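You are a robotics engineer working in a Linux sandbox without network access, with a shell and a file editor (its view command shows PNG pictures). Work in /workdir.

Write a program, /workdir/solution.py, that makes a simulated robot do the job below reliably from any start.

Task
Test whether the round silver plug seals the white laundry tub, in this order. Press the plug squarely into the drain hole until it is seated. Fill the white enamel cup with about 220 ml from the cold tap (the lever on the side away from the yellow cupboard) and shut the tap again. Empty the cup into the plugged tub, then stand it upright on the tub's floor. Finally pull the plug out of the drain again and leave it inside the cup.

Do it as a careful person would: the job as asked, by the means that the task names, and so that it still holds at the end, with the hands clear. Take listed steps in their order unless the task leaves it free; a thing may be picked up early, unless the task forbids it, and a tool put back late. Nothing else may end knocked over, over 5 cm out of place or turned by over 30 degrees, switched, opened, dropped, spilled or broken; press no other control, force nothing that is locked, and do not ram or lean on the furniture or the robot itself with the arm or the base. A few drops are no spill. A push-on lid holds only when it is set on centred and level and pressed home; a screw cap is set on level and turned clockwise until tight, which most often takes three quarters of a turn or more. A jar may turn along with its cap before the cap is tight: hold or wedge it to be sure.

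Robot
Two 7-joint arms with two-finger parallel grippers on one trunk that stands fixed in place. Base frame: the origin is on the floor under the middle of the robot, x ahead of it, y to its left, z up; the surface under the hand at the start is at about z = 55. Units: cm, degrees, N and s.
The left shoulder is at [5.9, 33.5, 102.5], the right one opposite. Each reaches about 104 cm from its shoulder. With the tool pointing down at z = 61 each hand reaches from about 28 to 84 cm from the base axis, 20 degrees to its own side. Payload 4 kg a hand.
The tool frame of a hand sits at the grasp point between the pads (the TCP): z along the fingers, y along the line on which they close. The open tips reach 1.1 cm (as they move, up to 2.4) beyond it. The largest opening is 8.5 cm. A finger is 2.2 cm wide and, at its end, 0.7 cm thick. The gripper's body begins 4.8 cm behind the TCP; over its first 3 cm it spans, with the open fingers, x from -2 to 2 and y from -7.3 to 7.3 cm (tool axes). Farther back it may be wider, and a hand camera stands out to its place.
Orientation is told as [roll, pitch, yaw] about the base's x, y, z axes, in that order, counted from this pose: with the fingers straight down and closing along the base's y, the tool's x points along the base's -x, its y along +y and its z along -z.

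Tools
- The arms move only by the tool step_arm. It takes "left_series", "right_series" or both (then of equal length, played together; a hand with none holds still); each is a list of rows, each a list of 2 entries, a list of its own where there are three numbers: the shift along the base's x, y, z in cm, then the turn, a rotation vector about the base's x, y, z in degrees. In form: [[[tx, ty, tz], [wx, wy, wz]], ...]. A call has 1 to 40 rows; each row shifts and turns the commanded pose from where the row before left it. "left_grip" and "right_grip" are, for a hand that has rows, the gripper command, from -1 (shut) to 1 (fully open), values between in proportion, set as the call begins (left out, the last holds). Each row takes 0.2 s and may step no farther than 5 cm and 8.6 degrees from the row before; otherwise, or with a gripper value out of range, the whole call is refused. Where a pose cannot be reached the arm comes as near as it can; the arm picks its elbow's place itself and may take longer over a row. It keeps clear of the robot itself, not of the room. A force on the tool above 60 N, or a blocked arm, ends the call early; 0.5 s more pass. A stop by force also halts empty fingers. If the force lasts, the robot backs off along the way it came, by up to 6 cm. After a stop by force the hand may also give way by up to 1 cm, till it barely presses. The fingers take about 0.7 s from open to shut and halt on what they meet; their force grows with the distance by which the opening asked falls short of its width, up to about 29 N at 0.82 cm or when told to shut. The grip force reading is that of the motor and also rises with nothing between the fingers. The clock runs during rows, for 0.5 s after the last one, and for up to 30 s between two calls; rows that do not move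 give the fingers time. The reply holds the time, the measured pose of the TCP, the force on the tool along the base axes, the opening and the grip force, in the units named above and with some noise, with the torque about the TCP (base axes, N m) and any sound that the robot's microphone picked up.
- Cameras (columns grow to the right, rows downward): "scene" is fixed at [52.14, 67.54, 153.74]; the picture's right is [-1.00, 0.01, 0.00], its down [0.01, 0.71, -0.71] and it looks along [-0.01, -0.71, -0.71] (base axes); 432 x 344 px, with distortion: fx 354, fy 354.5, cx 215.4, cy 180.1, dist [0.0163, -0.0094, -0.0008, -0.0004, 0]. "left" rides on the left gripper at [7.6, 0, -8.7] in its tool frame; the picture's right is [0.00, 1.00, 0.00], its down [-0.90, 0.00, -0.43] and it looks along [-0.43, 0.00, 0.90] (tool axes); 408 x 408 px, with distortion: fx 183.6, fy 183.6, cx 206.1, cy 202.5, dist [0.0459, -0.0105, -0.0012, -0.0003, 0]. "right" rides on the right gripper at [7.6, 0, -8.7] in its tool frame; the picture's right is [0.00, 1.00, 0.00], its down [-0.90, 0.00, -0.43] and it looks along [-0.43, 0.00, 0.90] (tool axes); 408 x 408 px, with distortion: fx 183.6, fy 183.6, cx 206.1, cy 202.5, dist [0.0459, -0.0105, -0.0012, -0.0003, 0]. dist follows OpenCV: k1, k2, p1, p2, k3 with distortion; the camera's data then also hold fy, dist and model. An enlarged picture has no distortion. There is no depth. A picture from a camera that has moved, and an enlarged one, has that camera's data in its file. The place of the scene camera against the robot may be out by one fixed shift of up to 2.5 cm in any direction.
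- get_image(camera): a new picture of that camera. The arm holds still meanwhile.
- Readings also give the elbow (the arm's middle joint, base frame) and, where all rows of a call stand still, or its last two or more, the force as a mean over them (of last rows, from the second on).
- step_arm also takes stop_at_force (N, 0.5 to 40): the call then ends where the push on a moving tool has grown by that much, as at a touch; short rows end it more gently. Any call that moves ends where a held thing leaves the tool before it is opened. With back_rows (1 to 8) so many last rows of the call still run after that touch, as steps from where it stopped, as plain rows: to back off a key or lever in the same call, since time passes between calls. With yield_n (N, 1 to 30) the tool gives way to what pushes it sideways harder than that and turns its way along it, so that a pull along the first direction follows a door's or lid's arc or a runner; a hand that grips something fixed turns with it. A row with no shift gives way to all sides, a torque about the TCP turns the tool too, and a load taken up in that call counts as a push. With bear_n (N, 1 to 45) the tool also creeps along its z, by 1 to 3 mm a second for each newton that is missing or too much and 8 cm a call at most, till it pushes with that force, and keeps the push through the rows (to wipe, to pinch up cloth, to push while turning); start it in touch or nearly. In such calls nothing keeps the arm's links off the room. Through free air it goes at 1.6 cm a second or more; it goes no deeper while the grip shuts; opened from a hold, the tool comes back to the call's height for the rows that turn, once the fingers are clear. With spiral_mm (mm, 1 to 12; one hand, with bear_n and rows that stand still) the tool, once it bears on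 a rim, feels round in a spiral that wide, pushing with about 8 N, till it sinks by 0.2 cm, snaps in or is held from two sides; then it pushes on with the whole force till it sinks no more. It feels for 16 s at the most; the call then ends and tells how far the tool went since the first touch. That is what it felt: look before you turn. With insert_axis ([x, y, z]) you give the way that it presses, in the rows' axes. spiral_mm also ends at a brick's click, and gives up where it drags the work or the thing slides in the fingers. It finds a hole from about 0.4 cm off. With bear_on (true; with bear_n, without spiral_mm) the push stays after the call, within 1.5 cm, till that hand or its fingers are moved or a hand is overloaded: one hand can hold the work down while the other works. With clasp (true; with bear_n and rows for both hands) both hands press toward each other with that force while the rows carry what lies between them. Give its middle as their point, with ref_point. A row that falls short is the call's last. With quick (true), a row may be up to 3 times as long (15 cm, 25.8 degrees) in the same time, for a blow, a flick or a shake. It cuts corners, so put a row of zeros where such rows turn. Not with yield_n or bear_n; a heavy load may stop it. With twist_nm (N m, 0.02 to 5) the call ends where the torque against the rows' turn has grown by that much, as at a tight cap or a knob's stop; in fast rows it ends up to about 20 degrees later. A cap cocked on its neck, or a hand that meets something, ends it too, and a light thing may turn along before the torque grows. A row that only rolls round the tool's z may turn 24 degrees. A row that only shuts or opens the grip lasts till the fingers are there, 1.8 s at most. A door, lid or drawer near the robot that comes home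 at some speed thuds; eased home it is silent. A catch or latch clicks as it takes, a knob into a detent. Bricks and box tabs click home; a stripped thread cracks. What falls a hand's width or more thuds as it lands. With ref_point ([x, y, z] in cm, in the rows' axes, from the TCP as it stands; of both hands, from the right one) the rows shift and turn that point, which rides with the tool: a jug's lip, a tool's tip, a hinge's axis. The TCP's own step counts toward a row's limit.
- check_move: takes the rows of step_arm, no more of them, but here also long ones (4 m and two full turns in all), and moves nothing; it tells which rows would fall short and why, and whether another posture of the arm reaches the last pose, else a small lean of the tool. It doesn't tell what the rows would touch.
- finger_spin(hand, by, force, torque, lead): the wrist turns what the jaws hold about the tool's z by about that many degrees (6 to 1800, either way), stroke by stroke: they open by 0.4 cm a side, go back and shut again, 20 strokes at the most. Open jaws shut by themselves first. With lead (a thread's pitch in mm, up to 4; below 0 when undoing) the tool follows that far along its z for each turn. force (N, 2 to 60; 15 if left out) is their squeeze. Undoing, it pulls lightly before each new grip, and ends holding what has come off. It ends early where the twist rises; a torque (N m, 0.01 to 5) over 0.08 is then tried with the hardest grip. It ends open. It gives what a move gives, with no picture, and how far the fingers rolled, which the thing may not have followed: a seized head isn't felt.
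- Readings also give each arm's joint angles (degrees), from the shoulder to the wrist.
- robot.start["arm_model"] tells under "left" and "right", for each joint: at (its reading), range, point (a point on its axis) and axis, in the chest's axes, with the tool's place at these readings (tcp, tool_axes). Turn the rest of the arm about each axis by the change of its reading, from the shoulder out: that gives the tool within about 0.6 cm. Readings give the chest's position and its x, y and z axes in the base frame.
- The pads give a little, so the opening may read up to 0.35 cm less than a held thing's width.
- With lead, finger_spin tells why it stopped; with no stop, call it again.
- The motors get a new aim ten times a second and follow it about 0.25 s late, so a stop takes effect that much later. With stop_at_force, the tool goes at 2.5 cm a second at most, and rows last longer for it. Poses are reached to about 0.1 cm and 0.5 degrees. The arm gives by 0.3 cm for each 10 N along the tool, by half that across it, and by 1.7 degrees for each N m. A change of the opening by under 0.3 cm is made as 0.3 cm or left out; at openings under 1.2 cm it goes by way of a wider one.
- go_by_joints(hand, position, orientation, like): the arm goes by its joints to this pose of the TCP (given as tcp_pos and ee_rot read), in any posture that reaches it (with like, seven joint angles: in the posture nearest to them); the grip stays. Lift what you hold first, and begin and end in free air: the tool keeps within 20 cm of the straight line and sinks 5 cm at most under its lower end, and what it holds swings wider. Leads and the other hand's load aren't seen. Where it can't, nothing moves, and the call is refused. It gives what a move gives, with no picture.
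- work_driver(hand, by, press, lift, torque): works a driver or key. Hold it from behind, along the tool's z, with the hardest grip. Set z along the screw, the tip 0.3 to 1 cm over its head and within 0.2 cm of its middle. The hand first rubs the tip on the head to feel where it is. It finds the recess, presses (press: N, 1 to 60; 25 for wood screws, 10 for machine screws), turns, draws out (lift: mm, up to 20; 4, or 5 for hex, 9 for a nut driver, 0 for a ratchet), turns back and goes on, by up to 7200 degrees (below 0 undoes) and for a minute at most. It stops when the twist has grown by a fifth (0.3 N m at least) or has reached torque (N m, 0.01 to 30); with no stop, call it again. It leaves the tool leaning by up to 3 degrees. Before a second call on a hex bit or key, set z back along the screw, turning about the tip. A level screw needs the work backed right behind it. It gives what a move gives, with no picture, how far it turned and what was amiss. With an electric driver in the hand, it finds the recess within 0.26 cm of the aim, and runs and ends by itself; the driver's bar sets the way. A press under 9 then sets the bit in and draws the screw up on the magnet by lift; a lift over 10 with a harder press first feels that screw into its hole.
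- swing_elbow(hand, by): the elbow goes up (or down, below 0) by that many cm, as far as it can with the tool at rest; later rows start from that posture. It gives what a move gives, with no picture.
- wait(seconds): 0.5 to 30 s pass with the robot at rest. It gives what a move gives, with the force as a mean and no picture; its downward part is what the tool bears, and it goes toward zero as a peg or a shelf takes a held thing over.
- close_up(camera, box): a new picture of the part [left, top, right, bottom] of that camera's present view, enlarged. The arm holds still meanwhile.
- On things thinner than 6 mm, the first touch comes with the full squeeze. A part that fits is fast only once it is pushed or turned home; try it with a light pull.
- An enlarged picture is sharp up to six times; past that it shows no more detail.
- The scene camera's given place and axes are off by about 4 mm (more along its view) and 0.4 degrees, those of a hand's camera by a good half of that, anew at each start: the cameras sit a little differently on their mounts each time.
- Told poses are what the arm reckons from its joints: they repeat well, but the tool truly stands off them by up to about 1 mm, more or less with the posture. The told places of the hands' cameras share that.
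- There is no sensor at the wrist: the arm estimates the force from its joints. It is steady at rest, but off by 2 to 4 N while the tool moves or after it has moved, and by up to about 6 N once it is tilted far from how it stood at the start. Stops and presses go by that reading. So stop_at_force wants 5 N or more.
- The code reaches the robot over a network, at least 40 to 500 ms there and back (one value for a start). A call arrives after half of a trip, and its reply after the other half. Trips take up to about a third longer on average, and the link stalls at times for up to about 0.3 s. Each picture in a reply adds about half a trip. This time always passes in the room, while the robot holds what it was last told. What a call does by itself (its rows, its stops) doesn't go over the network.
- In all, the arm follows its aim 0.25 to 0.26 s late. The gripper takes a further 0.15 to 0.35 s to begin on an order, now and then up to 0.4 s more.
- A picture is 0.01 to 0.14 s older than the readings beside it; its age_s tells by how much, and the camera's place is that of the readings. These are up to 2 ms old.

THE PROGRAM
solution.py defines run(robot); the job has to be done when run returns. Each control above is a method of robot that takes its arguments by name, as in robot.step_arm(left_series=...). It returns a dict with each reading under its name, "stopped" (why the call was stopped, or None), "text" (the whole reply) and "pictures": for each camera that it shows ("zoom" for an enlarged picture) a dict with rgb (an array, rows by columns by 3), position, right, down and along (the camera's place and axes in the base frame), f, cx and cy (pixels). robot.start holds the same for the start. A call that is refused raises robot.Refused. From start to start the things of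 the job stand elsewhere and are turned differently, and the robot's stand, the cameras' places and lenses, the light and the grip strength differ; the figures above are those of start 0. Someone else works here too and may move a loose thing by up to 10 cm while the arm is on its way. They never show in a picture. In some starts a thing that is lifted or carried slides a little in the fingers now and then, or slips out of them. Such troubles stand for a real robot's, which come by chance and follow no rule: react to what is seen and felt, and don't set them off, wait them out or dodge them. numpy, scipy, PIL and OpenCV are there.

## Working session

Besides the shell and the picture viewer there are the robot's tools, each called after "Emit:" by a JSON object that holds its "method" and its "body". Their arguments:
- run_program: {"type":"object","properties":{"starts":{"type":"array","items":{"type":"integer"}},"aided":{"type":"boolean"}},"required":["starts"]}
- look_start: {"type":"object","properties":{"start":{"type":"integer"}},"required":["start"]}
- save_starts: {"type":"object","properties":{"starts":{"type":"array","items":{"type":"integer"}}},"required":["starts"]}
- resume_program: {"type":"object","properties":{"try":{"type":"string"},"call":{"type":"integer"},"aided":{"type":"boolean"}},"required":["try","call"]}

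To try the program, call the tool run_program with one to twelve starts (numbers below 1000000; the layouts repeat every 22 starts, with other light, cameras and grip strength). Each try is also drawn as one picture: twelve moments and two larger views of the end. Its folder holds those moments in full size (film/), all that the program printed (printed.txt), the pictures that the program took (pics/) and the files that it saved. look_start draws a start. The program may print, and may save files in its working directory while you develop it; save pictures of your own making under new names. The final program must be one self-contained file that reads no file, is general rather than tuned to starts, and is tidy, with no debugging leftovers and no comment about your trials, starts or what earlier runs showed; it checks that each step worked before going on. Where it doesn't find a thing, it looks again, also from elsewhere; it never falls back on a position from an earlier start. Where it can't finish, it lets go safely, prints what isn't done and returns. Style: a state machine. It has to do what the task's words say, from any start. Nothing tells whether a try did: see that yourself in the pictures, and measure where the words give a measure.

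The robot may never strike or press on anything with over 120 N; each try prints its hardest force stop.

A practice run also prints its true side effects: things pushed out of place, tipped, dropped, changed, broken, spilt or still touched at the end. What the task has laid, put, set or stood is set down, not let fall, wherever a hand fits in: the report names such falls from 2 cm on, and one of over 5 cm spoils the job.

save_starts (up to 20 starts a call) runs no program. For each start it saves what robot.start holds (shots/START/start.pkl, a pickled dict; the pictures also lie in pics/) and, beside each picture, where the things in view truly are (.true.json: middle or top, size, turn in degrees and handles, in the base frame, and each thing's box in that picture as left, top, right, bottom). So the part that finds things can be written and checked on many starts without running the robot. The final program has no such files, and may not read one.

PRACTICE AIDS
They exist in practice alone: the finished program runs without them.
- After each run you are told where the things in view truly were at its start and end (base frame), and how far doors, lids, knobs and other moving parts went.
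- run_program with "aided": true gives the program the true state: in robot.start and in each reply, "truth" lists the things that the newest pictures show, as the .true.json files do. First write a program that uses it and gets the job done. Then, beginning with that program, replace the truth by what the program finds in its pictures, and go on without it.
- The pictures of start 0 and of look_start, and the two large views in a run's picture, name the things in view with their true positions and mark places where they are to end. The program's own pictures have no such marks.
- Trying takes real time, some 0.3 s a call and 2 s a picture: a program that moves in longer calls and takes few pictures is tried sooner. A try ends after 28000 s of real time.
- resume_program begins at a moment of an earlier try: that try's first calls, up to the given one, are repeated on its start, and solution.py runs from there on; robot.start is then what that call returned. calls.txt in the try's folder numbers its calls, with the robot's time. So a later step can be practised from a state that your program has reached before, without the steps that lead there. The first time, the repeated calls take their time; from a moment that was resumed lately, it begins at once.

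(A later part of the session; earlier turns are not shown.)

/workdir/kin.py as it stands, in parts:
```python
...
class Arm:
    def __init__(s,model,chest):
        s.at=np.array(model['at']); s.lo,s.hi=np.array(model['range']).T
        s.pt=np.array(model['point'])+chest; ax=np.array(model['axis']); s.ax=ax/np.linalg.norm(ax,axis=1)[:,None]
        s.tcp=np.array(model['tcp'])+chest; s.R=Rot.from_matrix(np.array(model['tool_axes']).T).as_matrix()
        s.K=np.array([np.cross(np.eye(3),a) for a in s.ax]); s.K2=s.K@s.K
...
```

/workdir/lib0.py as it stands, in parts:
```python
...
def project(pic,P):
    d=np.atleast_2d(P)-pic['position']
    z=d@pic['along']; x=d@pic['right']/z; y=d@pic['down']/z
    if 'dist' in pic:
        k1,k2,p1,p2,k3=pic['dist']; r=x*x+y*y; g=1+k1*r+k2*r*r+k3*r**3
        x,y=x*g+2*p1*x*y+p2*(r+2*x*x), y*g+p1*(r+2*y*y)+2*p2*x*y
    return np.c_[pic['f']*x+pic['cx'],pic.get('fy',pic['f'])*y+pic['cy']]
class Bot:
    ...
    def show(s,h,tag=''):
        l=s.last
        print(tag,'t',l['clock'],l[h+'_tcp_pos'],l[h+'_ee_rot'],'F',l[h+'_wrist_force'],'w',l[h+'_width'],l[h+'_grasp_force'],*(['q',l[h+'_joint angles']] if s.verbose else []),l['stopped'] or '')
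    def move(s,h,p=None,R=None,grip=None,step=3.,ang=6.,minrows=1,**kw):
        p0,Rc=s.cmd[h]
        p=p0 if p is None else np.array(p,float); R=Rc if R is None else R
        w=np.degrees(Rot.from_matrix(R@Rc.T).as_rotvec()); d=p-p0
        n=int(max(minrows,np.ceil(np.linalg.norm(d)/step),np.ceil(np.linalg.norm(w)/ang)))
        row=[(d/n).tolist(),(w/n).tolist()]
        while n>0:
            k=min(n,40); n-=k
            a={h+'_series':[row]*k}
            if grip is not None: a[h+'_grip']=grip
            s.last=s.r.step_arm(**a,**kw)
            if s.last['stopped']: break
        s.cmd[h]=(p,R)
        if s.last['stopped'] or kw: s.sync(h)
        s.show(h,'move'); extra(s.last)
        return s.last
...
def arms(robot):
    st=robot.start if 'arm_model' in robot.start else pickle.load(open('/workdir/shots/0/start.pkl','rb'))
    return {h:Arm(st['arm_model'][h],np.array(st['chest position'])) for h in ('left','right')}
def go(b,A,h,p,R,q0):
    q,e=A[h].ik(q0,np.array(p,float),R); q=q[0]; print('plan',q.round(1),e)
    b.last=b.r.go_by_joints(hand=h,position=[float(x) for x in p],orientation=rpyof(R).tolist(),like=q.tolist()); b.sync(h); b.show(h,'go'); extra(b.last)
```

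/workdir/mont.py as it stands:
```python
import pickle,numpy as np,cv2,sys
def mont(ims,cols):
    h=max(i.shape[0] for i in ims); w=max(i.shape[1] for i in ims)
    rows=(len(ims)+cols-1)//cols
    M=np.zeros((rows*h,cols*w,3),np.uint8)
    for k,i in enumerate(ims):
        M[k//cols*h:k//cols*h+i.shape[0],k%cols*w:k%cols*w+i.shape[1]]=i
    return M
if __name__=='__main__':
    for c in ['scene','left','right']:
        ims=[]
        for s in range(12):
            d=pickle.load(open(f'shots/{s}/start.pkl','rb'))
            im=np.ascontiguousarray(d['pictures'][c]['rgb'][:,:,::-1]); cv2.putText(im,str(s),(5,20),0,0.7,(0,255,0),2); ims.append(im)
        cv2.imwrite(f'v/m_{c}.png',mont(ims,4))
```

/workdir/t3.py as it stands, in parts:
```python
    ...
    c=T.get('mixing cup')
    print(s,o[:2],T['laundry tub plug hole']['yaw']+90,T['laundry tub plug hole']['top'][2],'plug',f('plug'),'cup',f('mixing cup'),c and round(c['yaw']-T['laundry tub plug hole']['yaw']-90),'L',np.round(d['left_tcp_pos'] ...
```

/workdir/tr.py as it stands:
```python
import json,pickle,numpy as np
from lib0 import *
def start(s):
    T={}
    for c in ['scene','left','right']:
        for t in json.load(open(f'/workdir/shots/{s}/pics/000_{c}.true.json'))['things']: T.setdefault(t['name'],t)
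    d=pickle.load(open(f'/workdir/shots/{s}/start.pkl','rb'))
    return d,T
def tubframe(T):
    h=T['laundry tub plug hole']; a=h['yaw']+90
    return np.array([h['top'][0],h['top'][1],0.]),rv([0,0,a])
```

```bash
mkdir -p /workdir/src; cd /workdir/src; cat > a_head.py <<'E'
"""Leak test of a laundry tub: plug the drain, pour in a measured cup of cold water, unplug.

Lengths are in cm and angles in degrees. Once the tub has been found, everything is reckoned in
its frame: the origin on the ground under the drain, x toward the tap, y toward the hot side, z up.
A pose of a hand is (x, y, z, heading, lean, roll); see `attitude`.
"""
import cv2
import numpy as np
from scipy import ndimage, optimize
from scipy.sparse.csgraph import dijkstra
from scipy.spatial.transform import Rotation

HANDS = ("left", "right")
UP = np.array([0.0, 0.0, 1.0])
CAMERA = np.array([7.6, 0.0, -8.7])        # a hand camera's place in its tool frame
GAZE = np.array([-0.43, 0.0, 0.903])       # and the way it looks

# The tub and its tap.
FLOOR, DECK = 55.0, 86.0
BASIN = (-24.7, 18.7, 25.2)                # front, back and half width of the floor
SHELL = (-27.55, 33.75, 28.0)              # the same outside, with the deck
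TAP_X, OUTLET_X, OUTLET_Z = 27.2, 8.2, 109.3
LEVER_PIVOT = np.array([TAP_X, 0.0, 91.0])
COLD_LEVER = np.array([TAP_X, -7.2, 97.5])
FLANGE_R = 4.5

# The plug and the cup.
PLUG_R, PLUG_HEIGHT, KNOB_R, KNOB_Z = 3.4, 2.7, 1.0, 2.2
BEAD_R, WALL_R, BORE_R = 4.33, 4.12, 3.9
CUP_HEIGHT, CUP_BOTTOM = 8.0, 0.7
RIM = FLOOR + CUP_HEIGHT
FILL_SPOT = np.array([OUTLET_X + 1.0, 0.0])
WANTED_ML = 220.0


class Setback(Exception):
    """A step did not work; `state` names the state to go on from, if not the same one."""

    def __init__(self, what, state=None):
        super().__init__(what)
        self.state = state


# ---------------------------------------------------------------- geometry

def turn(rotvec):
    return Rotation.from_rotvec(np.radians(rotvec)).as_matrix()


def bearing(angle):
    """Level unit vectors at these angles from x."""
    a = np.radians(angle)
    return np.stack([np.cos(a), np.sin(a), np.zeros_like(a)], -1)


def wrapped(angle):
    return (angle + 180.0) % 360.0 - 180.0


def attitude(poses):
    """Tool axes: the fingers lean from straight down toward the heading, then roll about
    themselves. At roll 0 the camera is on the low side of the hand, at 180 on top."""
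    a = np.asarray(poses, float)[..., 3:].reshape(-1, 3) * [1, -1, 1] + [0, 180, 0]
    return Rotation.from_euler("ZYZ", a, degrees=True).as_matrix().reshape(np.shape(poses)[:-1] + (3, 3))


def pose(position, heading, lean, roll):
    angles = np.stack(np.broadcast_arrays(heading, lean, roll), -1).astype(float)
    return np.concatenate(np.broadcast_arrays(np.asarray(position, float), angles), -1)


def shifted(poses, by):
    out = np.array(poses, float)
    out[..., :3] += by
    return out


def backed(poses, distance):
    """The poses drawn back along their fingers."""
    return shifted(poses, -attitude(poses)[..., 2] * distance)


def between(keys, cm=3.0, degrees=12.0):
    """Poses along the straight lines through key poses (..., keys, 6), and each one's leg."""
    out, legs = [keys[..., 0, :]], [0]
    for leg in range(1, keys.shape[-2]):
        a, b = keys[..., leg - 1, :], keys[..., leg, :]
        span = np.linalg.norm((b - a)[..., :3], axis=-1).max(), np.abs((b - a)[..., 3:]).sum(-1).max()
        count = int(max(1, np.ceil(span[0] / cm), np.ceil(span[1] / degrees)))
        out += [a + (b - a) * k / count for k in range(1, count + 1)]
        legs += [leg] * count
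    return np.stack(out, -2), np.array(legs)


def ring(radius, count):
    return radius * bearing(np.arange(count) * 360.0 / count)


def balls(centres, radius):
    centres = np.asarray(centres, float)
    return np.concatenate([centres, np.broadcast_to(np.reshape(radius, (-1, 1)), centres.shape[:-1] + (1,))], -1)


def placed(shape, position, axes):
    """Balls given in a moving frame, at each of its places."""
    centres = shape[..., :3] @ np.swapaxes(axes, -1, -2) + position[..., None, :]
    return np.concatenate([centres, np.broadcast_to(shape[..., 3:], centres.shape[:-1] + (1,))], -1)


def pad_reach(width):
    """How far the finger tips stand beyond the TCP at this opening."""
    return np.sqrt(5.715 ** 2 - (width / 2 - 0.49) ** 2) - 3.3


def hand_shape(width):
    """Balls that cover a hand with this opening, in its tool frame."""
    tip, half = pad_reach(width), width / 2
    side = [(x, half + y, tip - z, r) for x in (-0.7, 0.7) for y, z, r in ((0.35, 0.4, 0.45), (0.5, 1.7, 0.6))]
    side += [(0, half + 0.8, tip - 3.1, 1.2), (0, half + 0.9, tip - 4.9, 1.7), (0, half + 2.2, tip - 5.1, 1.3),
             (0, half / 2 + 4.1, tip / 2 - 6.3, 1.3), (0, 5.7, -7.6, 1.5), (0, 2.5, -7.0, 2.6),
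             (7.7, 0.8, -9.8, 2.7), (5.3, 2.4, -15.3, 3.0)]
    middle = [(0, 0, -4.8, 2.4), (0, 0, -9.5, 4.0), (-3.6, 0, -10, 2.6)] + [(0, 0, z, 4.2) for z in (-13, -17, -21, -25)]
    return np.array(side + [(x, -y, z, r) for x, y, z, r in side] + middle, float)


def plug_shape(foot):
    return balls(foot + ring(PLUG_R - 0.5, 10) + UP, 0.5)


def cup_shape(foot, handle):
    body = [balls(foot + ring(BEAD_R - 1.5, 8) + z * UP, 1.7) for z in (2.3, 6.6)]
    return np.vstack(body + [balls([foot + 5.8 * bearing(handle) + 5.0 * UP], 2.0)])


# ---------------------------------------------------------------- the room

def box_distance(points, low, high):
    out = np.maximum(np.subtract(low, points, dtype=points.dtype), np.subtract(points, high, dtype=points.dtype))
    return np.linalg.norm(np.maximum(out, 0), axis=-1) + np.minimum(out.max(-1), 0)


def rod_distance(points, a, b, radius):
    along = np.subtract(b, a)
    part = np.clip((points - a) @ along / (along @ along), 0, 1)
    return np.linalg.norm(points - a - part[..., None] * along, axis=-1) - radius


def tap_rods():
    reach = (TAP_X - OUTLET_X) / 2
    arch = [(TAP_X, 0, DECK)] + [(TAP_X - reach + reach * np.cos(a), 0, 112 + reach * np.sin(a))
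                                 for a in np.linspace(0, np.pi, 6)] + [(OUTLET_X, 0, OUTLET_Z + 1)]
    return [(a, b, 1.5) for a, b in zip(arch, arch[1:])] + [
        ((TAP_X, 0, DECK), (TAP_X, 0, 93.5), 2.6), ((TAP_X, -6.6, 91), (TAP_X, 6.6, 91), 1.5),
        ((TAP_X, 6.4, 91), (TAP_X, 7.3, 98.4), 0.8), ((TAP_X, -6.4, 91), (TAP_X, -7.3, 98.4), 0.8)]


class Room:
    """What an arm has to keep clear of: the furniture, the robot's stand and loose `things` (balls)."""
    FAR = 8.0
    FURNITURE = [((-14, 88, 0), (40, 300, 300)), ((24, -67, 0), (40, -45, 300)), ((-30, -300, 0), (40, -73, 300))]

    def __init__(self, frame, things=(), water=False):
        self.frame = frame
        self.things = np.vstack([np.zeros((0, 4)), *things])
        self.rods = tap_rods() + [((OUTLET_X, 0, RIM), (OUTLET_X, 0, OUTLET_Z), 1.0)] * water

    def gap(self, shape):
        """The free space round each of these balls, counted up to FAR."""
        p, radius = shape[..., :3].reshape(-1, 3), shape[..., 3].ravel()
        inside = np.minimum(np.minimum(p[:, 0] - BASIN[0], BASIN[1] - p[:, 0]), BASIN[2] - np.abs(p[:, 1]))
        gap = np.where(inside > 0, np.minimum(p[:, 2] - FLOOR, np.hypot(inside, np.maximum(p[:, 2] - DECK, 0))),
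                       box_distance(p, (SHELL[0], -SHELL[2], 0), (SHELL[1], SHELL[2], DECK)))
        gap = np.minimum(np.minimum(gap, SHELL[1] - p[:, 0]), p[:, 2] - FLOOR)
        reach = radius + self.FAR
        near = np.abs(p[:, 1]) > 45 - reach
        for low, high in self.FURNITURE:
            gap[near] = np.minimum(gap[near], box_distance(p[near], low, high))
        near = (np.abs(p[:, 1]) < 8 + reach) & (p[:, 0] > OUTLET_X - 2 - reach) & (p[:, 2] < 124 + reach)
        gap[near] = np.minimum(gap[near], np.min([rod_distance(p[near], *rod) for rod in self.rods], 0))
        if len(self.things):
            centres, sizes = self.things[:, :3], self.things[:, 3]
            near = box_distance(p, centres.min(0), centres.max(0)) < sizes.max() + reach
            square = (p[near] ** 2).sum(1)[:, None] + (centres ** 2).sum(1) - 2 * p[near] @ centres.T
            gap[near] = np.minimum(gap[near], (np.sqrt(np.maximum(square, 0)) - sizes).min(1))
        x, y, z = self.frame.to_base(p).T
        stand = np.minimum(np.hypot(np.maximum(x - 16, 0), np.maximum(z - 77, 0)), np.hypot(x, y) - 6)
        gap = np.minimum(gap, np.minimum(stand, x + 28))
        return np.minimum(gap - radius, self.FAR).reshape(shape.shape[:-1])


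class Frame:
    """Where the tub stands in the robot's base frame."""

    def __init__(self, x=0.0, y=0.0, angle=0.0):
        self.origin, self.angle, self.axes = np.array([x, y, 0.0]), angle, turn(angle * UP)

    def to_base(self, points):
        return points @ self.axes.T + self.origin

    def from_base(self, points):
        return (points - self.origin) @ self.axes


# ---------------------------------------------------------------- the arms

class Arm:
    """The kinematics of one arm in the tub's frame; postures are rows of seven joint angles."""

    def __init__(self, model, chest, chest_axes, frame):
        axes = np.array(chest_axes, float) @ frame.axes
        self.zero = np.array(model["at"], float)
        self.low, self.high = np.array(model["range"], float).T
        self.points = frame.from_base(np.array(chest, float)) + np.array(model["point"] + [model["tcp"]]) @ axes
        self.axes = np.array(model["axis"]) @ axes
        self.axes /= np.linalg.norm(self.axes, axis=1, keepdims=True)
        self.tool = Rotation.from_matrix((np.array(model["tool_axes"]) @ axes).T).as_matrix()
        self.cross = np.array([np.cross(np.eye(3), axis) for axis in self.axes])

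    def forward(self, postures):
        """The TCP, the tool's axes, and the joints' points and axes."""
        angles = np.radians(np.atleast_2d(postures) - self.zero)[..., None, None]
        turned = np.broadcast_to(np.eye(3), (len(angles), 3, 3))
        points, axes = [np.broadcast_to(self.points[0], (len(angles), 3))], []
        for i, k in enumerate(self.cross):
            axes.append(turned @ self.axes[i])
            turned = turned @ (np.eye(3) + np.sin(angles[:, i]) * k + (1 - np.cos(angles[:, i])) * (k @ k))
            points.append(points[-1] + turned @ (self.points[i + 1] - self.points[i]))
        return points[7], turned @ self.tool, np.stack(points[:7], 1), np.stack(axes, 1)

    def reach(self, postures, position, axes, steps):
        """Moves the joints as little as it can toward tool poses, like the arm's own controller.
        Gives the postures and what is left of the way."""
        for step in range(steps + 1):
            tcp, tool, points, joint_axes = self.forward(postures)
            rest = np.c_[(position - tcp) / 30, Rotation.from_matrix(axes @ np.swapaxes(tool, 1, 2)).as_rotvec()]
            if step == steps:
                return postures, 30 * np.linalg.norm(rest, axis=1)
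            rates = np.concatenate([np.cross(joint_axes, tcp[:, None] - points) / 30, joint_axes], 2)
            move = (rates @ np.linalg.solve(np.swapaxes(rates, 1, 2) @ rates + 1e-3 * np.eye(6), rest[..., None]))[..., 0]
            move *= np.minimum(1, 0.5 / (np.abs(move).max(1, keepdims=True) + 1e-9))
            postures = np.clip(postures + np.degrees(move), self.low, self.high)

    def links(self, postures):
        """Balls that cover the arm from the shoulder to the wrist, with the TCP and the tool's axes."""
        tcp, tool, points, _ = self.forward(postures)
        shoulder, elbow, wrist = points[:, 1:2], points[:, 3:4], points[:, 5:6]
        part = np.linspace(0.2, 1, 5)[:, None]
        centres = np.concatenate([shoulder + (elbow - shoulder) * part[1:], elbow + (wrist - elbow) * part], 1)
        return balls(centres, [6, 6, 6.5, 7.5, 6.5, 5.5, 5, 5, 6]), tcp, tool

    def base(self):
        return balls(self.points[1] - np.outer([0, 8, 16, 24], UP), 6.5)

    def body(self, posture, width):
        links, tcp, tool = self.links(posture)
        return np.vstack([self.base(), links[0], placed(hand_shape(width), tcp, tool)[0]])

    def slack(self, postures):
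        """The least room that any joint has left."""
        return np.minimum(postures - self.low, self.high - postures).min(-1)

    def gaps(self, postures, room, shape):
        """The free space round the links, and round the hand with what it holds."""
        links, tcp, tool = self.links(postures)
        hand = placed(shape, tcp, tool)
        own = np.concatenate([np.broadcast_to(self.base(), (len(links), 4, 4)), links[:, :3]], 1)
        ends = np.concatenate([links[:, -1:], hand[:, ::3]], 1)
        apart = np.linalg.norm(own[:, None, :, :3] - ends[:, :, None, :3], axis=-1) - own[:, None, :, 3] - ends[..., 3:]
        return np.minimum(room.gap(links).min(1), apart.min((1, 2)) - 3), room.gap(hand).min(1)
E
cd /workdir; cat > t4.py <<'E'
import sys,pickle,cv2,numpy as np
exec(open('src/a_head.py').read())
from tr import start,tubframe
from lib0 import project
from mont import mont
ims=[]
for s,cams in [(0,['scene']),(3,['scene']),(4,['scene']),(21,['scene']),(5,['scene']),(13,['right'])]:
    d,T=start(s); h=T['laundry tub plug hole']; F=Frame(h['top'][0],h['top'][1],h['yaw']+90)
    for c in cams:
        p=d['pictures'][c]; im=cv2.resize(p['rgb'][...,::-1],None,fx=1.5,fy=1.5,interpolation=cv2.INTER_CUBIC).copy()
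        def draw(B,col):
            for b in B:
                P=F.to_base(b[:3]); z=(P-p['position'])@p['along']
                if z<12: continue
                u=project(p,P)[0]*1.5
                if np.abs(u).max()<3000: cv2.circle(im,(int(u[0]),int(u[1])),int(1.5*p['f']*b[3]/z),col,1)
        for hd in HANDS:
            A=Arm(d['arm_model'][hd],d['chest position'],d['chest axes'],F)
            draw(A.body(np.array(d[hd+'_joint angles']),8.5),(0,255,0))
        for a,b,r in tap_rods(): draw(balls(np.linspace(a,b,4),r),(0,0,255))
        draw(balls(F.from_base(np.array([[16,y,77.] for y in range(-48,49,4)])),0.3),(255,0,0))
        draw(balls(F.from_base(np.array([[0,0,z] for z in range(77,160,10)])),6),(255,0,0))
        ims.append(im)
cv2.imwrite('v/o.png',mont(ims,3))
E
python3 t4.py
```

```text
(no output)
```

View /workdir/v/o.png

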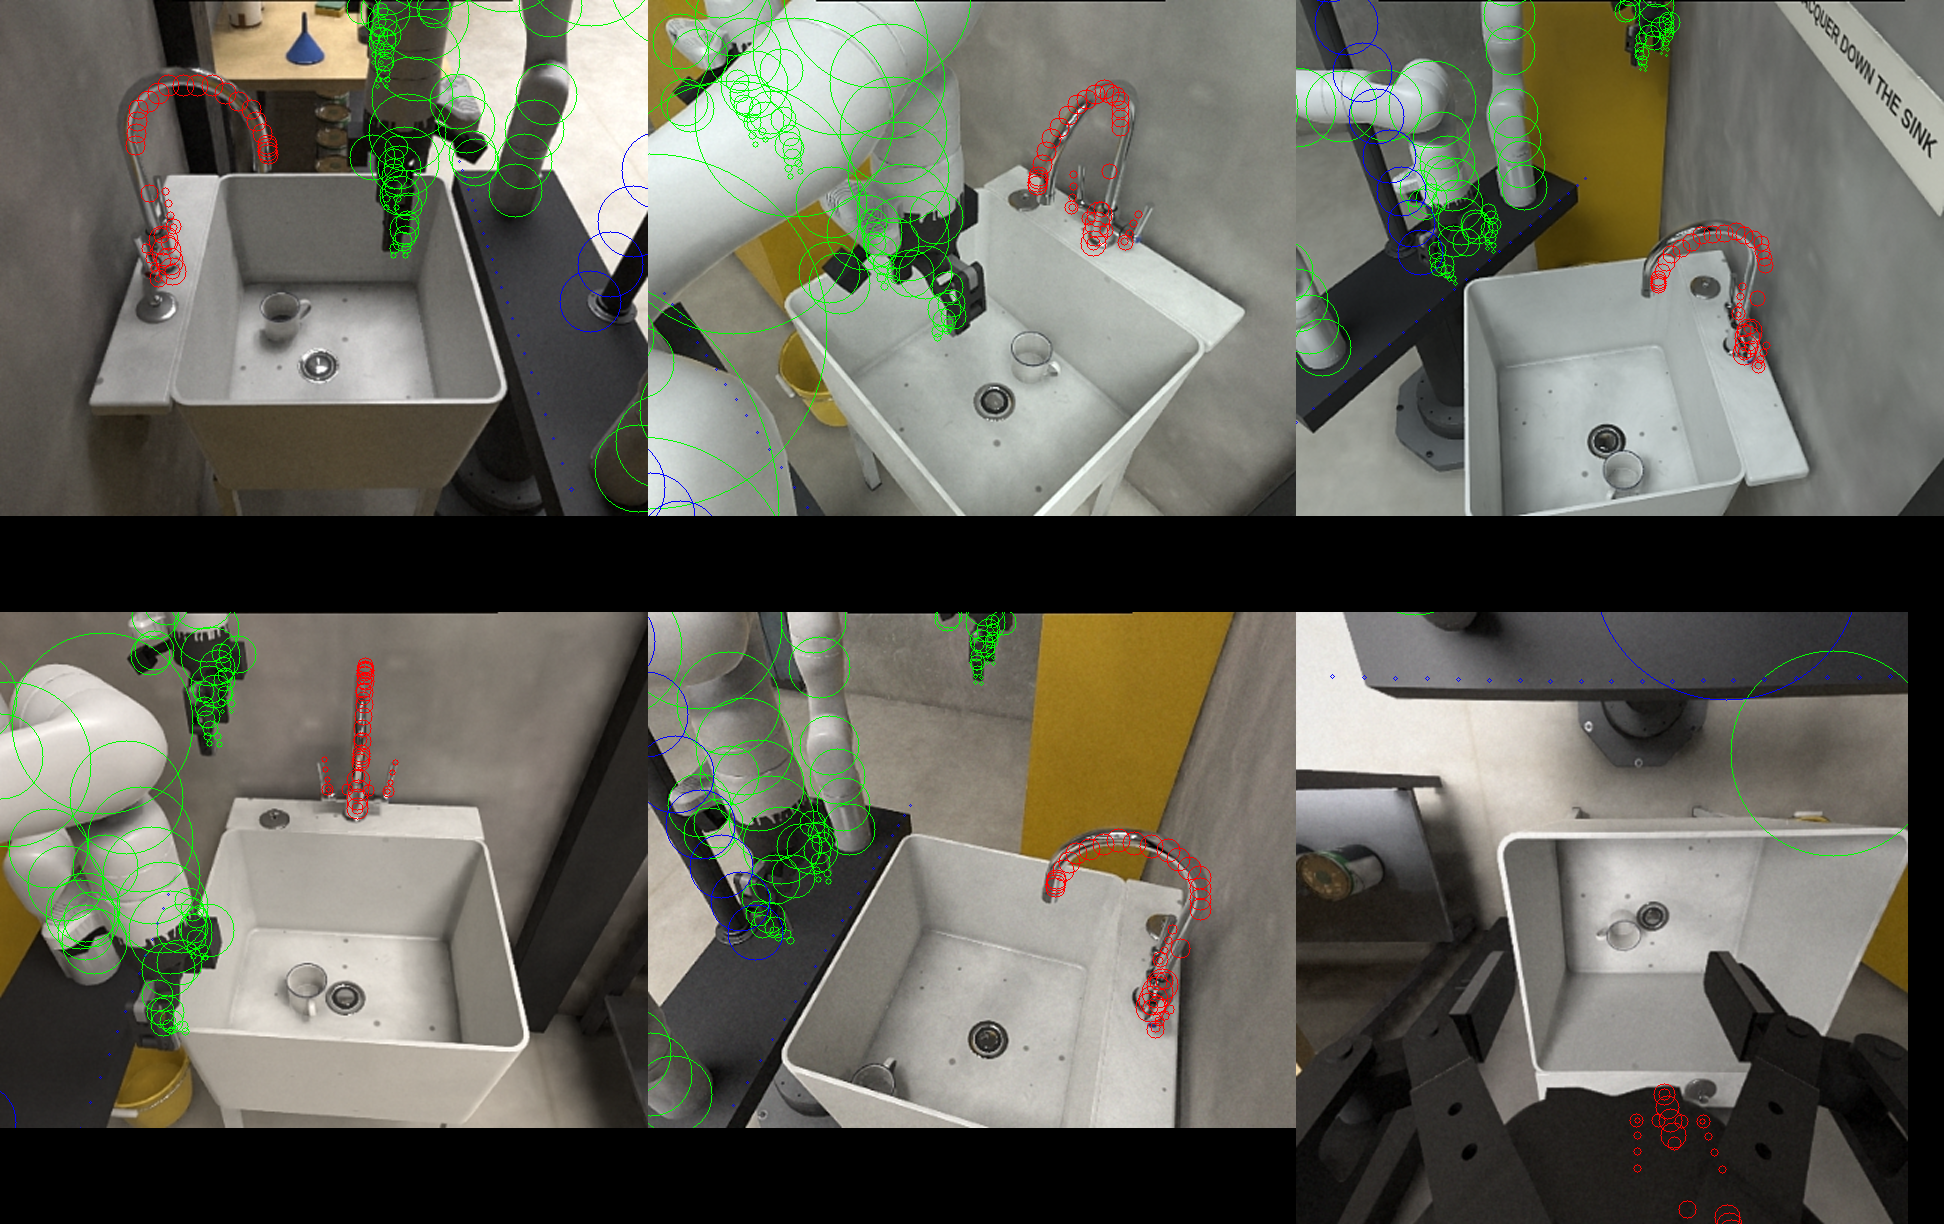

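```bash
cd /workdir/src; python3 - <<'E'
s=open('a_head.py').read()
s=s.replace("TAP_X, OUTLET_X, OUTLET_Z = 27.2, 8.2, 109.3","TAP_X, OUTLET_X, OUTLET_Z = 27.2, 8.2, 107.5")
s=s.replace("np.maximum(x - 16, 0), np.maximum(z - 77, 0)","np.maximum(x - 18, 0), np.maximum(z - 76, 0)")
s=s.replace("FILL_SPOT = np.array([OUTLET_X + 1.0, 0.0])","FILL_SPOT = np.array([OUTLET_X + 1.2, 0.0, FLOOR])\nDRAIN = np.array([0.0, 0.0, FLOOR])")
s=s.replace("GAZE = np.array([-0.43, 0.0, 0.903])       # and the way it looks\n","CAMERA_AXES = np.array([[0.0, 1.0, 0.0], [-0.903, 0.0, -0.43], [-0.43, 0.0, 0.903]])    # right, down, along\n")
open('a_head.py','w').write(s)
E
cat > b_plan.py <<'E'


# ---------------------------------------------------------------- planning

class Options:
    """Ways to do one movement: key poses (n, keys, 6) with a cost for each way. `load` (balls,
    as they stand at the key `taken`) rides in the hand from there to the key `left`."""

    def __init__(self, keys, cost, width, load=None, taken=0, left=0):
        self.keys, self.cost, self.width = np.stack(keys, 1), np.array(cost, float), width
        self.load, self.taken, self.left = load, taken, left

    def shape(self, rows, leg):
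        hand = np.broadcast_to(hand_shape(self.width), (len(rows),) + hand_shape(self.width).shape)
        if self.load is None or not self.taken < leg <= self.left:
            return hand
        grasp = self.keys[rows, self.taken]
        axes = np.swapaxes(attitude(grasp), 1, 2)
        return np.concatenate([hand, placed(self.load, -(axes @ grasp[:, :3, None])[..., 0], axes)], 1)


def crowding(gap, wanted):
    return np.maximum(1 - gap / wanted, 0) ** 2


def rehearse(arm, room, options, rows, postures):
    """Plays these options from these first postures; gives a cost for each, infinite where it fails."""
    path, legs = between(options.keys[rows])
    axes, postures = attitude(path), postures.copy()
    worst, alive = np.zeros((4, len(rows))), np.arange(len(rows))
    for step, leg in enumerate(legs):
        q, miss = arm.reach(postures[alive], path[alive, step, :3], axes[alive, step], 3)
        links, tcp, tool = arm.links(q)
        gap, slack = arm.link_gap(links, room, placed(hand_shape(options.width), tcp, tool)), arm.slack(q)
        odd = crowding(np.abs(q[:, 1]), 15) + crowding(np.abs(q[:, 5]), 20) + crowding(q[:, 3], 35)
        jump = np.abs(q - postures[alive]).max(1)
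        worst[:, alive] = np.maximum(worst[:, alive], [crowding(gap, 7), crowding(slack, 30), odd, jump / 60])
        postures[alive] = q
        alive = alive[(miss < 0.3) & (gap > 1.0) & (slack > 5) & (jump < 35)]
        if not len(alive):
            break
    cost = np.full(len(rows), np.inf)
    cost[alive] = np.array([6, 3, 1.5, 1]) @ worst[:, alive]
    return cost


def screen(arm, room, options):
    """The cost of each option for the hand alone, infinite where it is out of reach or touches."""
    path, legs = between(options.keys, 3.0, 15.0)
    axes = attitude(path)
    stretch = np.linalg.norm(path[..., :3] - 31 * axes[..., 2] - arm.points[1], axis=-1)
    alive = np.flatnonzero((stretch.max(1) < 72.5) & (stretch.min(1) > 26) & np.isfinite(options.cost))
    total, least = np.zeros(len(path)), np.full(len(path), Room.FAR)
    for step in np.argsort(np.arange(len(legs)) * 0.618 % 1):
        if not len(alive):
            break
        shape = placed(options.shape(alive, legs[step]), path[alive, step, :3], axes[alive, step])
        gap = room.gap(shape, ground=False).min(1)
        total[alive] += crowding(gap, 5) / len(legs)
        least[alive] = np.minimum(least[alive], gap)
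        alive = alive[(gap > 0.25) & ((shape[..., 2] - shape[..., 3]).min(1) > FLOOR + 0.2)]
    cost = np.full(len(path), np.inf)
    cost[alive] = (options.cost + 4 * total + 3 * crowding(least, 2.5) + 2 * crowding(73 - stretch.max(1), 8))[alive]
    return cost


def best_ways(arm, room, options, posture, rng, count=6):
    """The cheapest options for this arm, each as (cost, row, first posture)."""
    cost = screen(arm, room, options)
    rows = np.argsort(cost + rng.uniform(0, 1.5, len(cost)))[:min(160, np.isfinite(cost).sum())]
    if not len(rows):
        return []
    rows = np.resize(rows, min(1600, 60 * len(rows)))
    first, axes = options.keys[rows, 0], attitude(options.keys[rows, 0])
    seeds = arm.natural(first[:, :3] - 31 * axes[..., 2], rng)
    seeds[:len(rows) // 8] = posture
    seeds, miss = arm.reach(seeds, first[:, :3], axes, 24)
    good = (miss < 0.1) & (arm.slack(seeds) > 8)
    rows, seeds = rows[good], seeds[good]
    if not len(rows):
        return []
    cost = cost[rows] + rehearse(arm, room, options, rows, seeds) + joint_distance(seeds, posture) / 150
    return [(cost[i], rows[i], seeds[i]) for i in np.argsort(cost)[:count] if np.isfinite(cost[i])]


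def joint_distance(a, b):
    return np.linalg.norm((a - b) * [1, 1, 0.8, 0.8, 0.5, 0.5, 0.3], axis=-1)


def route(arm, room, shape, start, goal, rng):
    """Postures that lead from start to goal in straight, free lines of the joints, or None."""
    def gaps(postures):
        links, tcp, tool = arm.links(postures)
        hand = placed(shape, tcp, tool)
        return np.minimum(arm.link_gap(links, room, hand), room.gap(hand).min(1))

    ends = np.array([start, goal])
    allowed = gaps(ends) - 0.3

    def free(postures):
        eased = allowed + 0.1 * joint_distance(postures[:, None], ends)
        return gaps(postures) > np.minimum(eased.min(1), 3.5)

    mix = rng.choice([0, 1, 0.3, 0.5, 0.7], (700, 1))
    spread = rng.uniform(5, 45, (700, 1)) * [1, 1, 1, 1, 1.5, 1.2, 1.5]
    nodes = np.clip(start + mix * (goal - start) + spread * rng.normal(size=(700, 7)), arm.low + 10, arm.high - 10)
    nodes = np.vstack([ends, nodes[gaps(nodes) > np.minimum(4.5, allowed.min() + 2)][:200]])
    length = joint_distance(nodes[:, None], nodes) + 10
    checked = np.zeros(length.shape, bool)
    for _ in range(900):
        before = dijkstra(length, indices=0, return_predecessors=True)[1]
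        if before[1] < 0:
            return None
        chain = [1]
        while chain[-1]:
            chain.append(before[chain[-1]])
        for a, b in zip(chain, chain[1:]):
            if not checked[a, b]:
                checked[a, b] = checked[b, a] = True
                if not free(np.linspace(nodes[a], nodes[b], int(length[a, b] / 2.5))).all():
                    length[a, b] = length[b, a] = 0
                    break
        else:
            return nodes[chain[::-1]]
    return None


# ---------------------------------------------------------------- the robot

def other(hand):
    return HANDS[1 - HANDS.index(hand)]


class Body:
    """The robot's controls and readings in the tub's frame, and its planned movements."""

    def __init__(self, robot):
        self.robot, self.readings = robot, dict(robot.start)
        self.rng = np.random.default_rng(0)
        self.rest = {}
        self.set_frame(Frame())

    def set_frame(self, frame):
        start = self.robot.start
        self.frame = frame
        self.arms = {hand: Arm(start["arm_model"][hand], start["chest position"], start["chest axes"], frame)
                     for hand in HANDS}

    def call(self, control, **arguments):
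        try:
            reply = getattr(self.robot, control)(**arguments)
        except self.robot.Refused as refusal:
            raise Setback(f"{control} was refused: {refusal}") from None
        self.readings.update(reply)
        return reply

    def tcp(self, hand):
        return self.frame.from_base(np.array(self.readings[hand + "_tcp_pos"]))

    def axes(self, hand):
        turned = Rotation.from_euler("xyz", self.readings[hand + "_ee_rot"], degrees=True).as_matrix()
        return self.frame.axes.T @ turned @ np.diag([-1.0, 1.0, -1.0])

    def posture(self, hand):
        return np.array(self.readings[hand + "_joint angles"], float)

    def width(self, hand):
        return self.readings[hand + "_width"]

    def force(self, hand):
        return np.array(self.readings[hand + "_wrist_force"]) @ self.frame.axes

    def clock(self):
        return self.readings["clock"]

    def wait(self, seconds):
        self.call("wait", seconds=float(np.clip(seconds, 0.5, 30)))

    def grip(self, hand, width):
        """Drives the fingers to this opening; 0 squeezes with all force."""
        self.call("step_arm", **{hand + "_series": [[[0, 0, 0], [0, 0, 0]]] * 3, hand + "_grip": width / 4.25 - 1})

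    def step(self, hand, shifts, turns, **options):
        """Runs rows given in the tub's frame; tells why they were stopped, if they were."""
        rows = np.stack([shifts, turns], 1) @ self.frame.axes.T
        for first in range(0, len(rows), 40):
            stopped = self.call("step_arm", **{hand + "_series": rows[first:first + 40].tolist()}, **options)["stopped"]
            if stopped:
                return stopped
        return None

    def nudge(self, hand, shift, cm=1.0, **options):
        count = int(np.linalg.norm(shift) / cm) + 1
        return self.step(hand, np.tile(np.divide(shift, count), (count, 1)), np.zeros((count, 3)), **options)

    def follow(self, hand, keys, cm=2.0, degrees=5.0):
        """Goes from where the hand is through these key poses, and checks that it has arrived."""
        path = between(np.atleast_2d(keys), cm, degrees)[0]
        points = np.vstack([self.tcp(hand), path[:, :3]])
        axes = np.concatenate([[self.axes(hand)], attitude(path)])
        shifts = np.diff(points, axis=0)
        turns = np.degrees(Rotation.from_matrix(axes[1:] @ np.swapaxes(axes[:-1], 1, 2)).as_rotvec())
        parts = np.ceil(np.maximum(np.linalg.norm(shifts, axis=1) / cm, np.linalg.norm(turns, axis=1) / degrees) - 0.01)
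        parts = np.maximum(parts, 1).astype(int)
        stopped = self.step(hand, np.repeat(shifts / parts[:, None], parts, 0), np.repeat(turns / parts[:, None], parts, 0))
        if stopped or np.linalg.norm(self.tcp(hand) - points[-1]) > 1.5:
            raise Setback(f"the {hand} hand did not get through: {stopped or 'it fell short'}")

    def travel(self, hand, goal, things):
        """Takes an arm to a posture by its joints, round everything; tells whether there is a way."""
        arm, beside = self.arms[hand], other(hand)
        room = Room(self.frame, [*things, self.arms[beside].body(self.posture(beside), self.width(beside))])
        stops = route(arm, room, hand_shape(self.width(hand)), self.posture(hand), goal, self.rng)
        if stops is None:
            return False
        for a, b in zip(stops, stops[1:]):
            count = int(np.ceil(joint_distance(a, b) / 35))
            for posture in np.linspace(a, b, count + 1)[1:]:
                tcp, tool = (value[0] for value in arm.forward(posture)[:2])
                angles = Rotation.from_matrix(self.frame.axes @ tool @ np.diag([-1.0, 1.0, -1.0])).as_euler("xyz", degrees=True)
                reply = self.call("go_by_joints", hand=hand, position=self.frame.to_base(tcp).tolist(),
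                                  orientation=angles.tolist(), like=posture.tolist())
                if reply["stopped"] or joint_distance(self.posture(hand), posture) > 20:
                    raise Setback(f"the {hand} arm did not get through: {reply['stopped'] or 'it took another posture'}")
        return True

    def rest_posture(self, hand):
        """A posture drawn back toward the shoulder, out of the other arm's way."""
        if hand not in self.rest:
            wanted = np.array([22.0, 38.0 if hand == "left" else -38.0, 112.0])
            offset = self.rng.normal(0, 5, (300, 3))
            keys = [pose(self.frame.from_base(wanted + offset), self.rng.uniform(-180, 180, 300), 0, 0)]
            options = Options(keys, np.linalg.norm(offset, axis=1) / 5, 3.0)
            ways = best_ways(self.arms[hand], Room(self.frame), options, self.posture(hand), self.rng)
            self.rest[hand] = ways[0][2] if ways else self.posture(hand)
        return self.rest[hand]

    def park(self, hand, things):
        goal = self.rest_posture(hand)
        if joint_distance(self.posture(hand), goal) > 15 and not self.travel(hand, goal, things):
            raise Setback(f"there is no free way to draw the {hand} arm back")

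    def engage(self, options, things, aims=(), busy=None, water=False):
        """Picks the best hand and option, parks the other arm and travels to the first key pose.
        `things` stay in the way throughout, `aims` until then. With `busy`, a hand and the balls
        of the room that its arm needs, that arm stays where it is."""
        ways, rooms = [], {}
        for hand in [other(busy[0])] if busy else HANDS:
            beside = busy[1] if busy else self.arms[other(hand)].body(self.rest_posture(other(hand)), 4.0)
            rooms[hand] = Room(self.frame, [*things, beside], water)
            ways += [(*way, hand) for way in best_ways(self.arms[hand], rooms[hand], options, self.posture(hand), self.rng)]
        for _, row, posture, hand in sorted(ways, key=lambda way: way[0]):
            if not busy:
                self.park(other(hand), [*things, *aims])
            if abs(self.width(hand) - options.width) > 0.3:
                self.grip(hand, options.width)
            if self.travel(hand, posture, [*things, *aims]) and np.isfinite(
                    rehearse(self.arms[hand], rooms[hand], options, [row], self.posture(hand)[None])[0]):
                return hand, options.keys[row].copy()
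        raise NoWay("no free way was found")
E
python3 - <<'E'
s=open('a_head.py').read()
old=s[s.index("    def gaps(self, postures, room, shape):"):]
new='''    def link_gap(self, links, room, hand):
        """The least free space round the links, also between the upper arm and the hand."""
        upper = np.concatenate([np.broadcast_to(self.base(), (len(links), 4, 4)), links[:, :3]], 1)
        ends = np.concatenate([links[:, -1:], hand[:, ::3]], 1)
        apart = np.linalg.norm(upper[:, None, :, :3] - ends[:, :, None, :3], axis=-1) - upper[:, None, :, 3] - ends[..., 3:]
        return np.minimum(room.gap(links).min(1), apart.min((1, 2)) - 2)

    def natural(self, wrists, rng):
        """Random postures with the elbow up that roughly face these places of the wrist."""
        postures = rng.uniform([-45, -20, -70, 40, -130, -100, -150], [45, 70, 70, 130, 130, 100, 150], (len(wrists), 7))
        toward, ahead = wrists - self.points[1], np.cross(self.axes[1], UP)
        swing = np.degrees(np.arctan2(toward[:, 1], toward[:, 0]) - np.arctan2(ahead[1], ahead[0]))
        postures[:, 0] += wrapped(self.zero[0] + self.axes[0, 2] * swing)
        return np.clip(postures, self.low, self.high)
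'''
s=s.replace(old,new)
s=s.replace('''    def gap(self, shape):
        """The free space round each of these balls, counted up to FAR."""''','''    def gap(self, shape, ground=True):
        """The free space round each of these balls, counted up to FAR. Without `ground`, the
        floor and the deck count only as far as a ball comes very near them."""''')
s=s.replace('''        gap = np.where(inside > 0, np.minimum(p[:, 2] - FLOOR, np.hypot(inside, np.maximum(p[:, 2] - DECK, 0))),
                       box_distance(p, (SHELL[0], -SHELL[2], 0), (SHELL[1], SHELL[2], DECK)))
        gap = np.minimum(np.minimum(gap, SHELL[1] - p[:, 0]), p[:, 2] - FLOOR)
''','''        gap = np.where(inside > 0, np.hypot(inside, np.maximum(p[:, 2] - DECK, 0)),
                       box_distance(p, (SHELL[0], -SHELL[2], 0), (SHELL[1], SHELL[2], DECK)))
        if not ground:
            gap[(p[:, 0] > BASIN[1]) & (p[:, 2] - radius > DECK + 0.25) & (radius < 1)] = self.FAR
        gap = np.minimum(gap, SHELL[1] - p[:, 0])
        gap = np.minimum(gap, np.where(ground | (radius >= 1.8), p[:, 2] - FLOOR, np.inf))
''')
s=s.replace('''        self.state = state

''','''        self.state = state


class NoWay(Setback):
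    """The arms cannot do a movement as things stand."""

''',1)
open('a_head.py','w').write(s)
E
```

```text
(no output)
```

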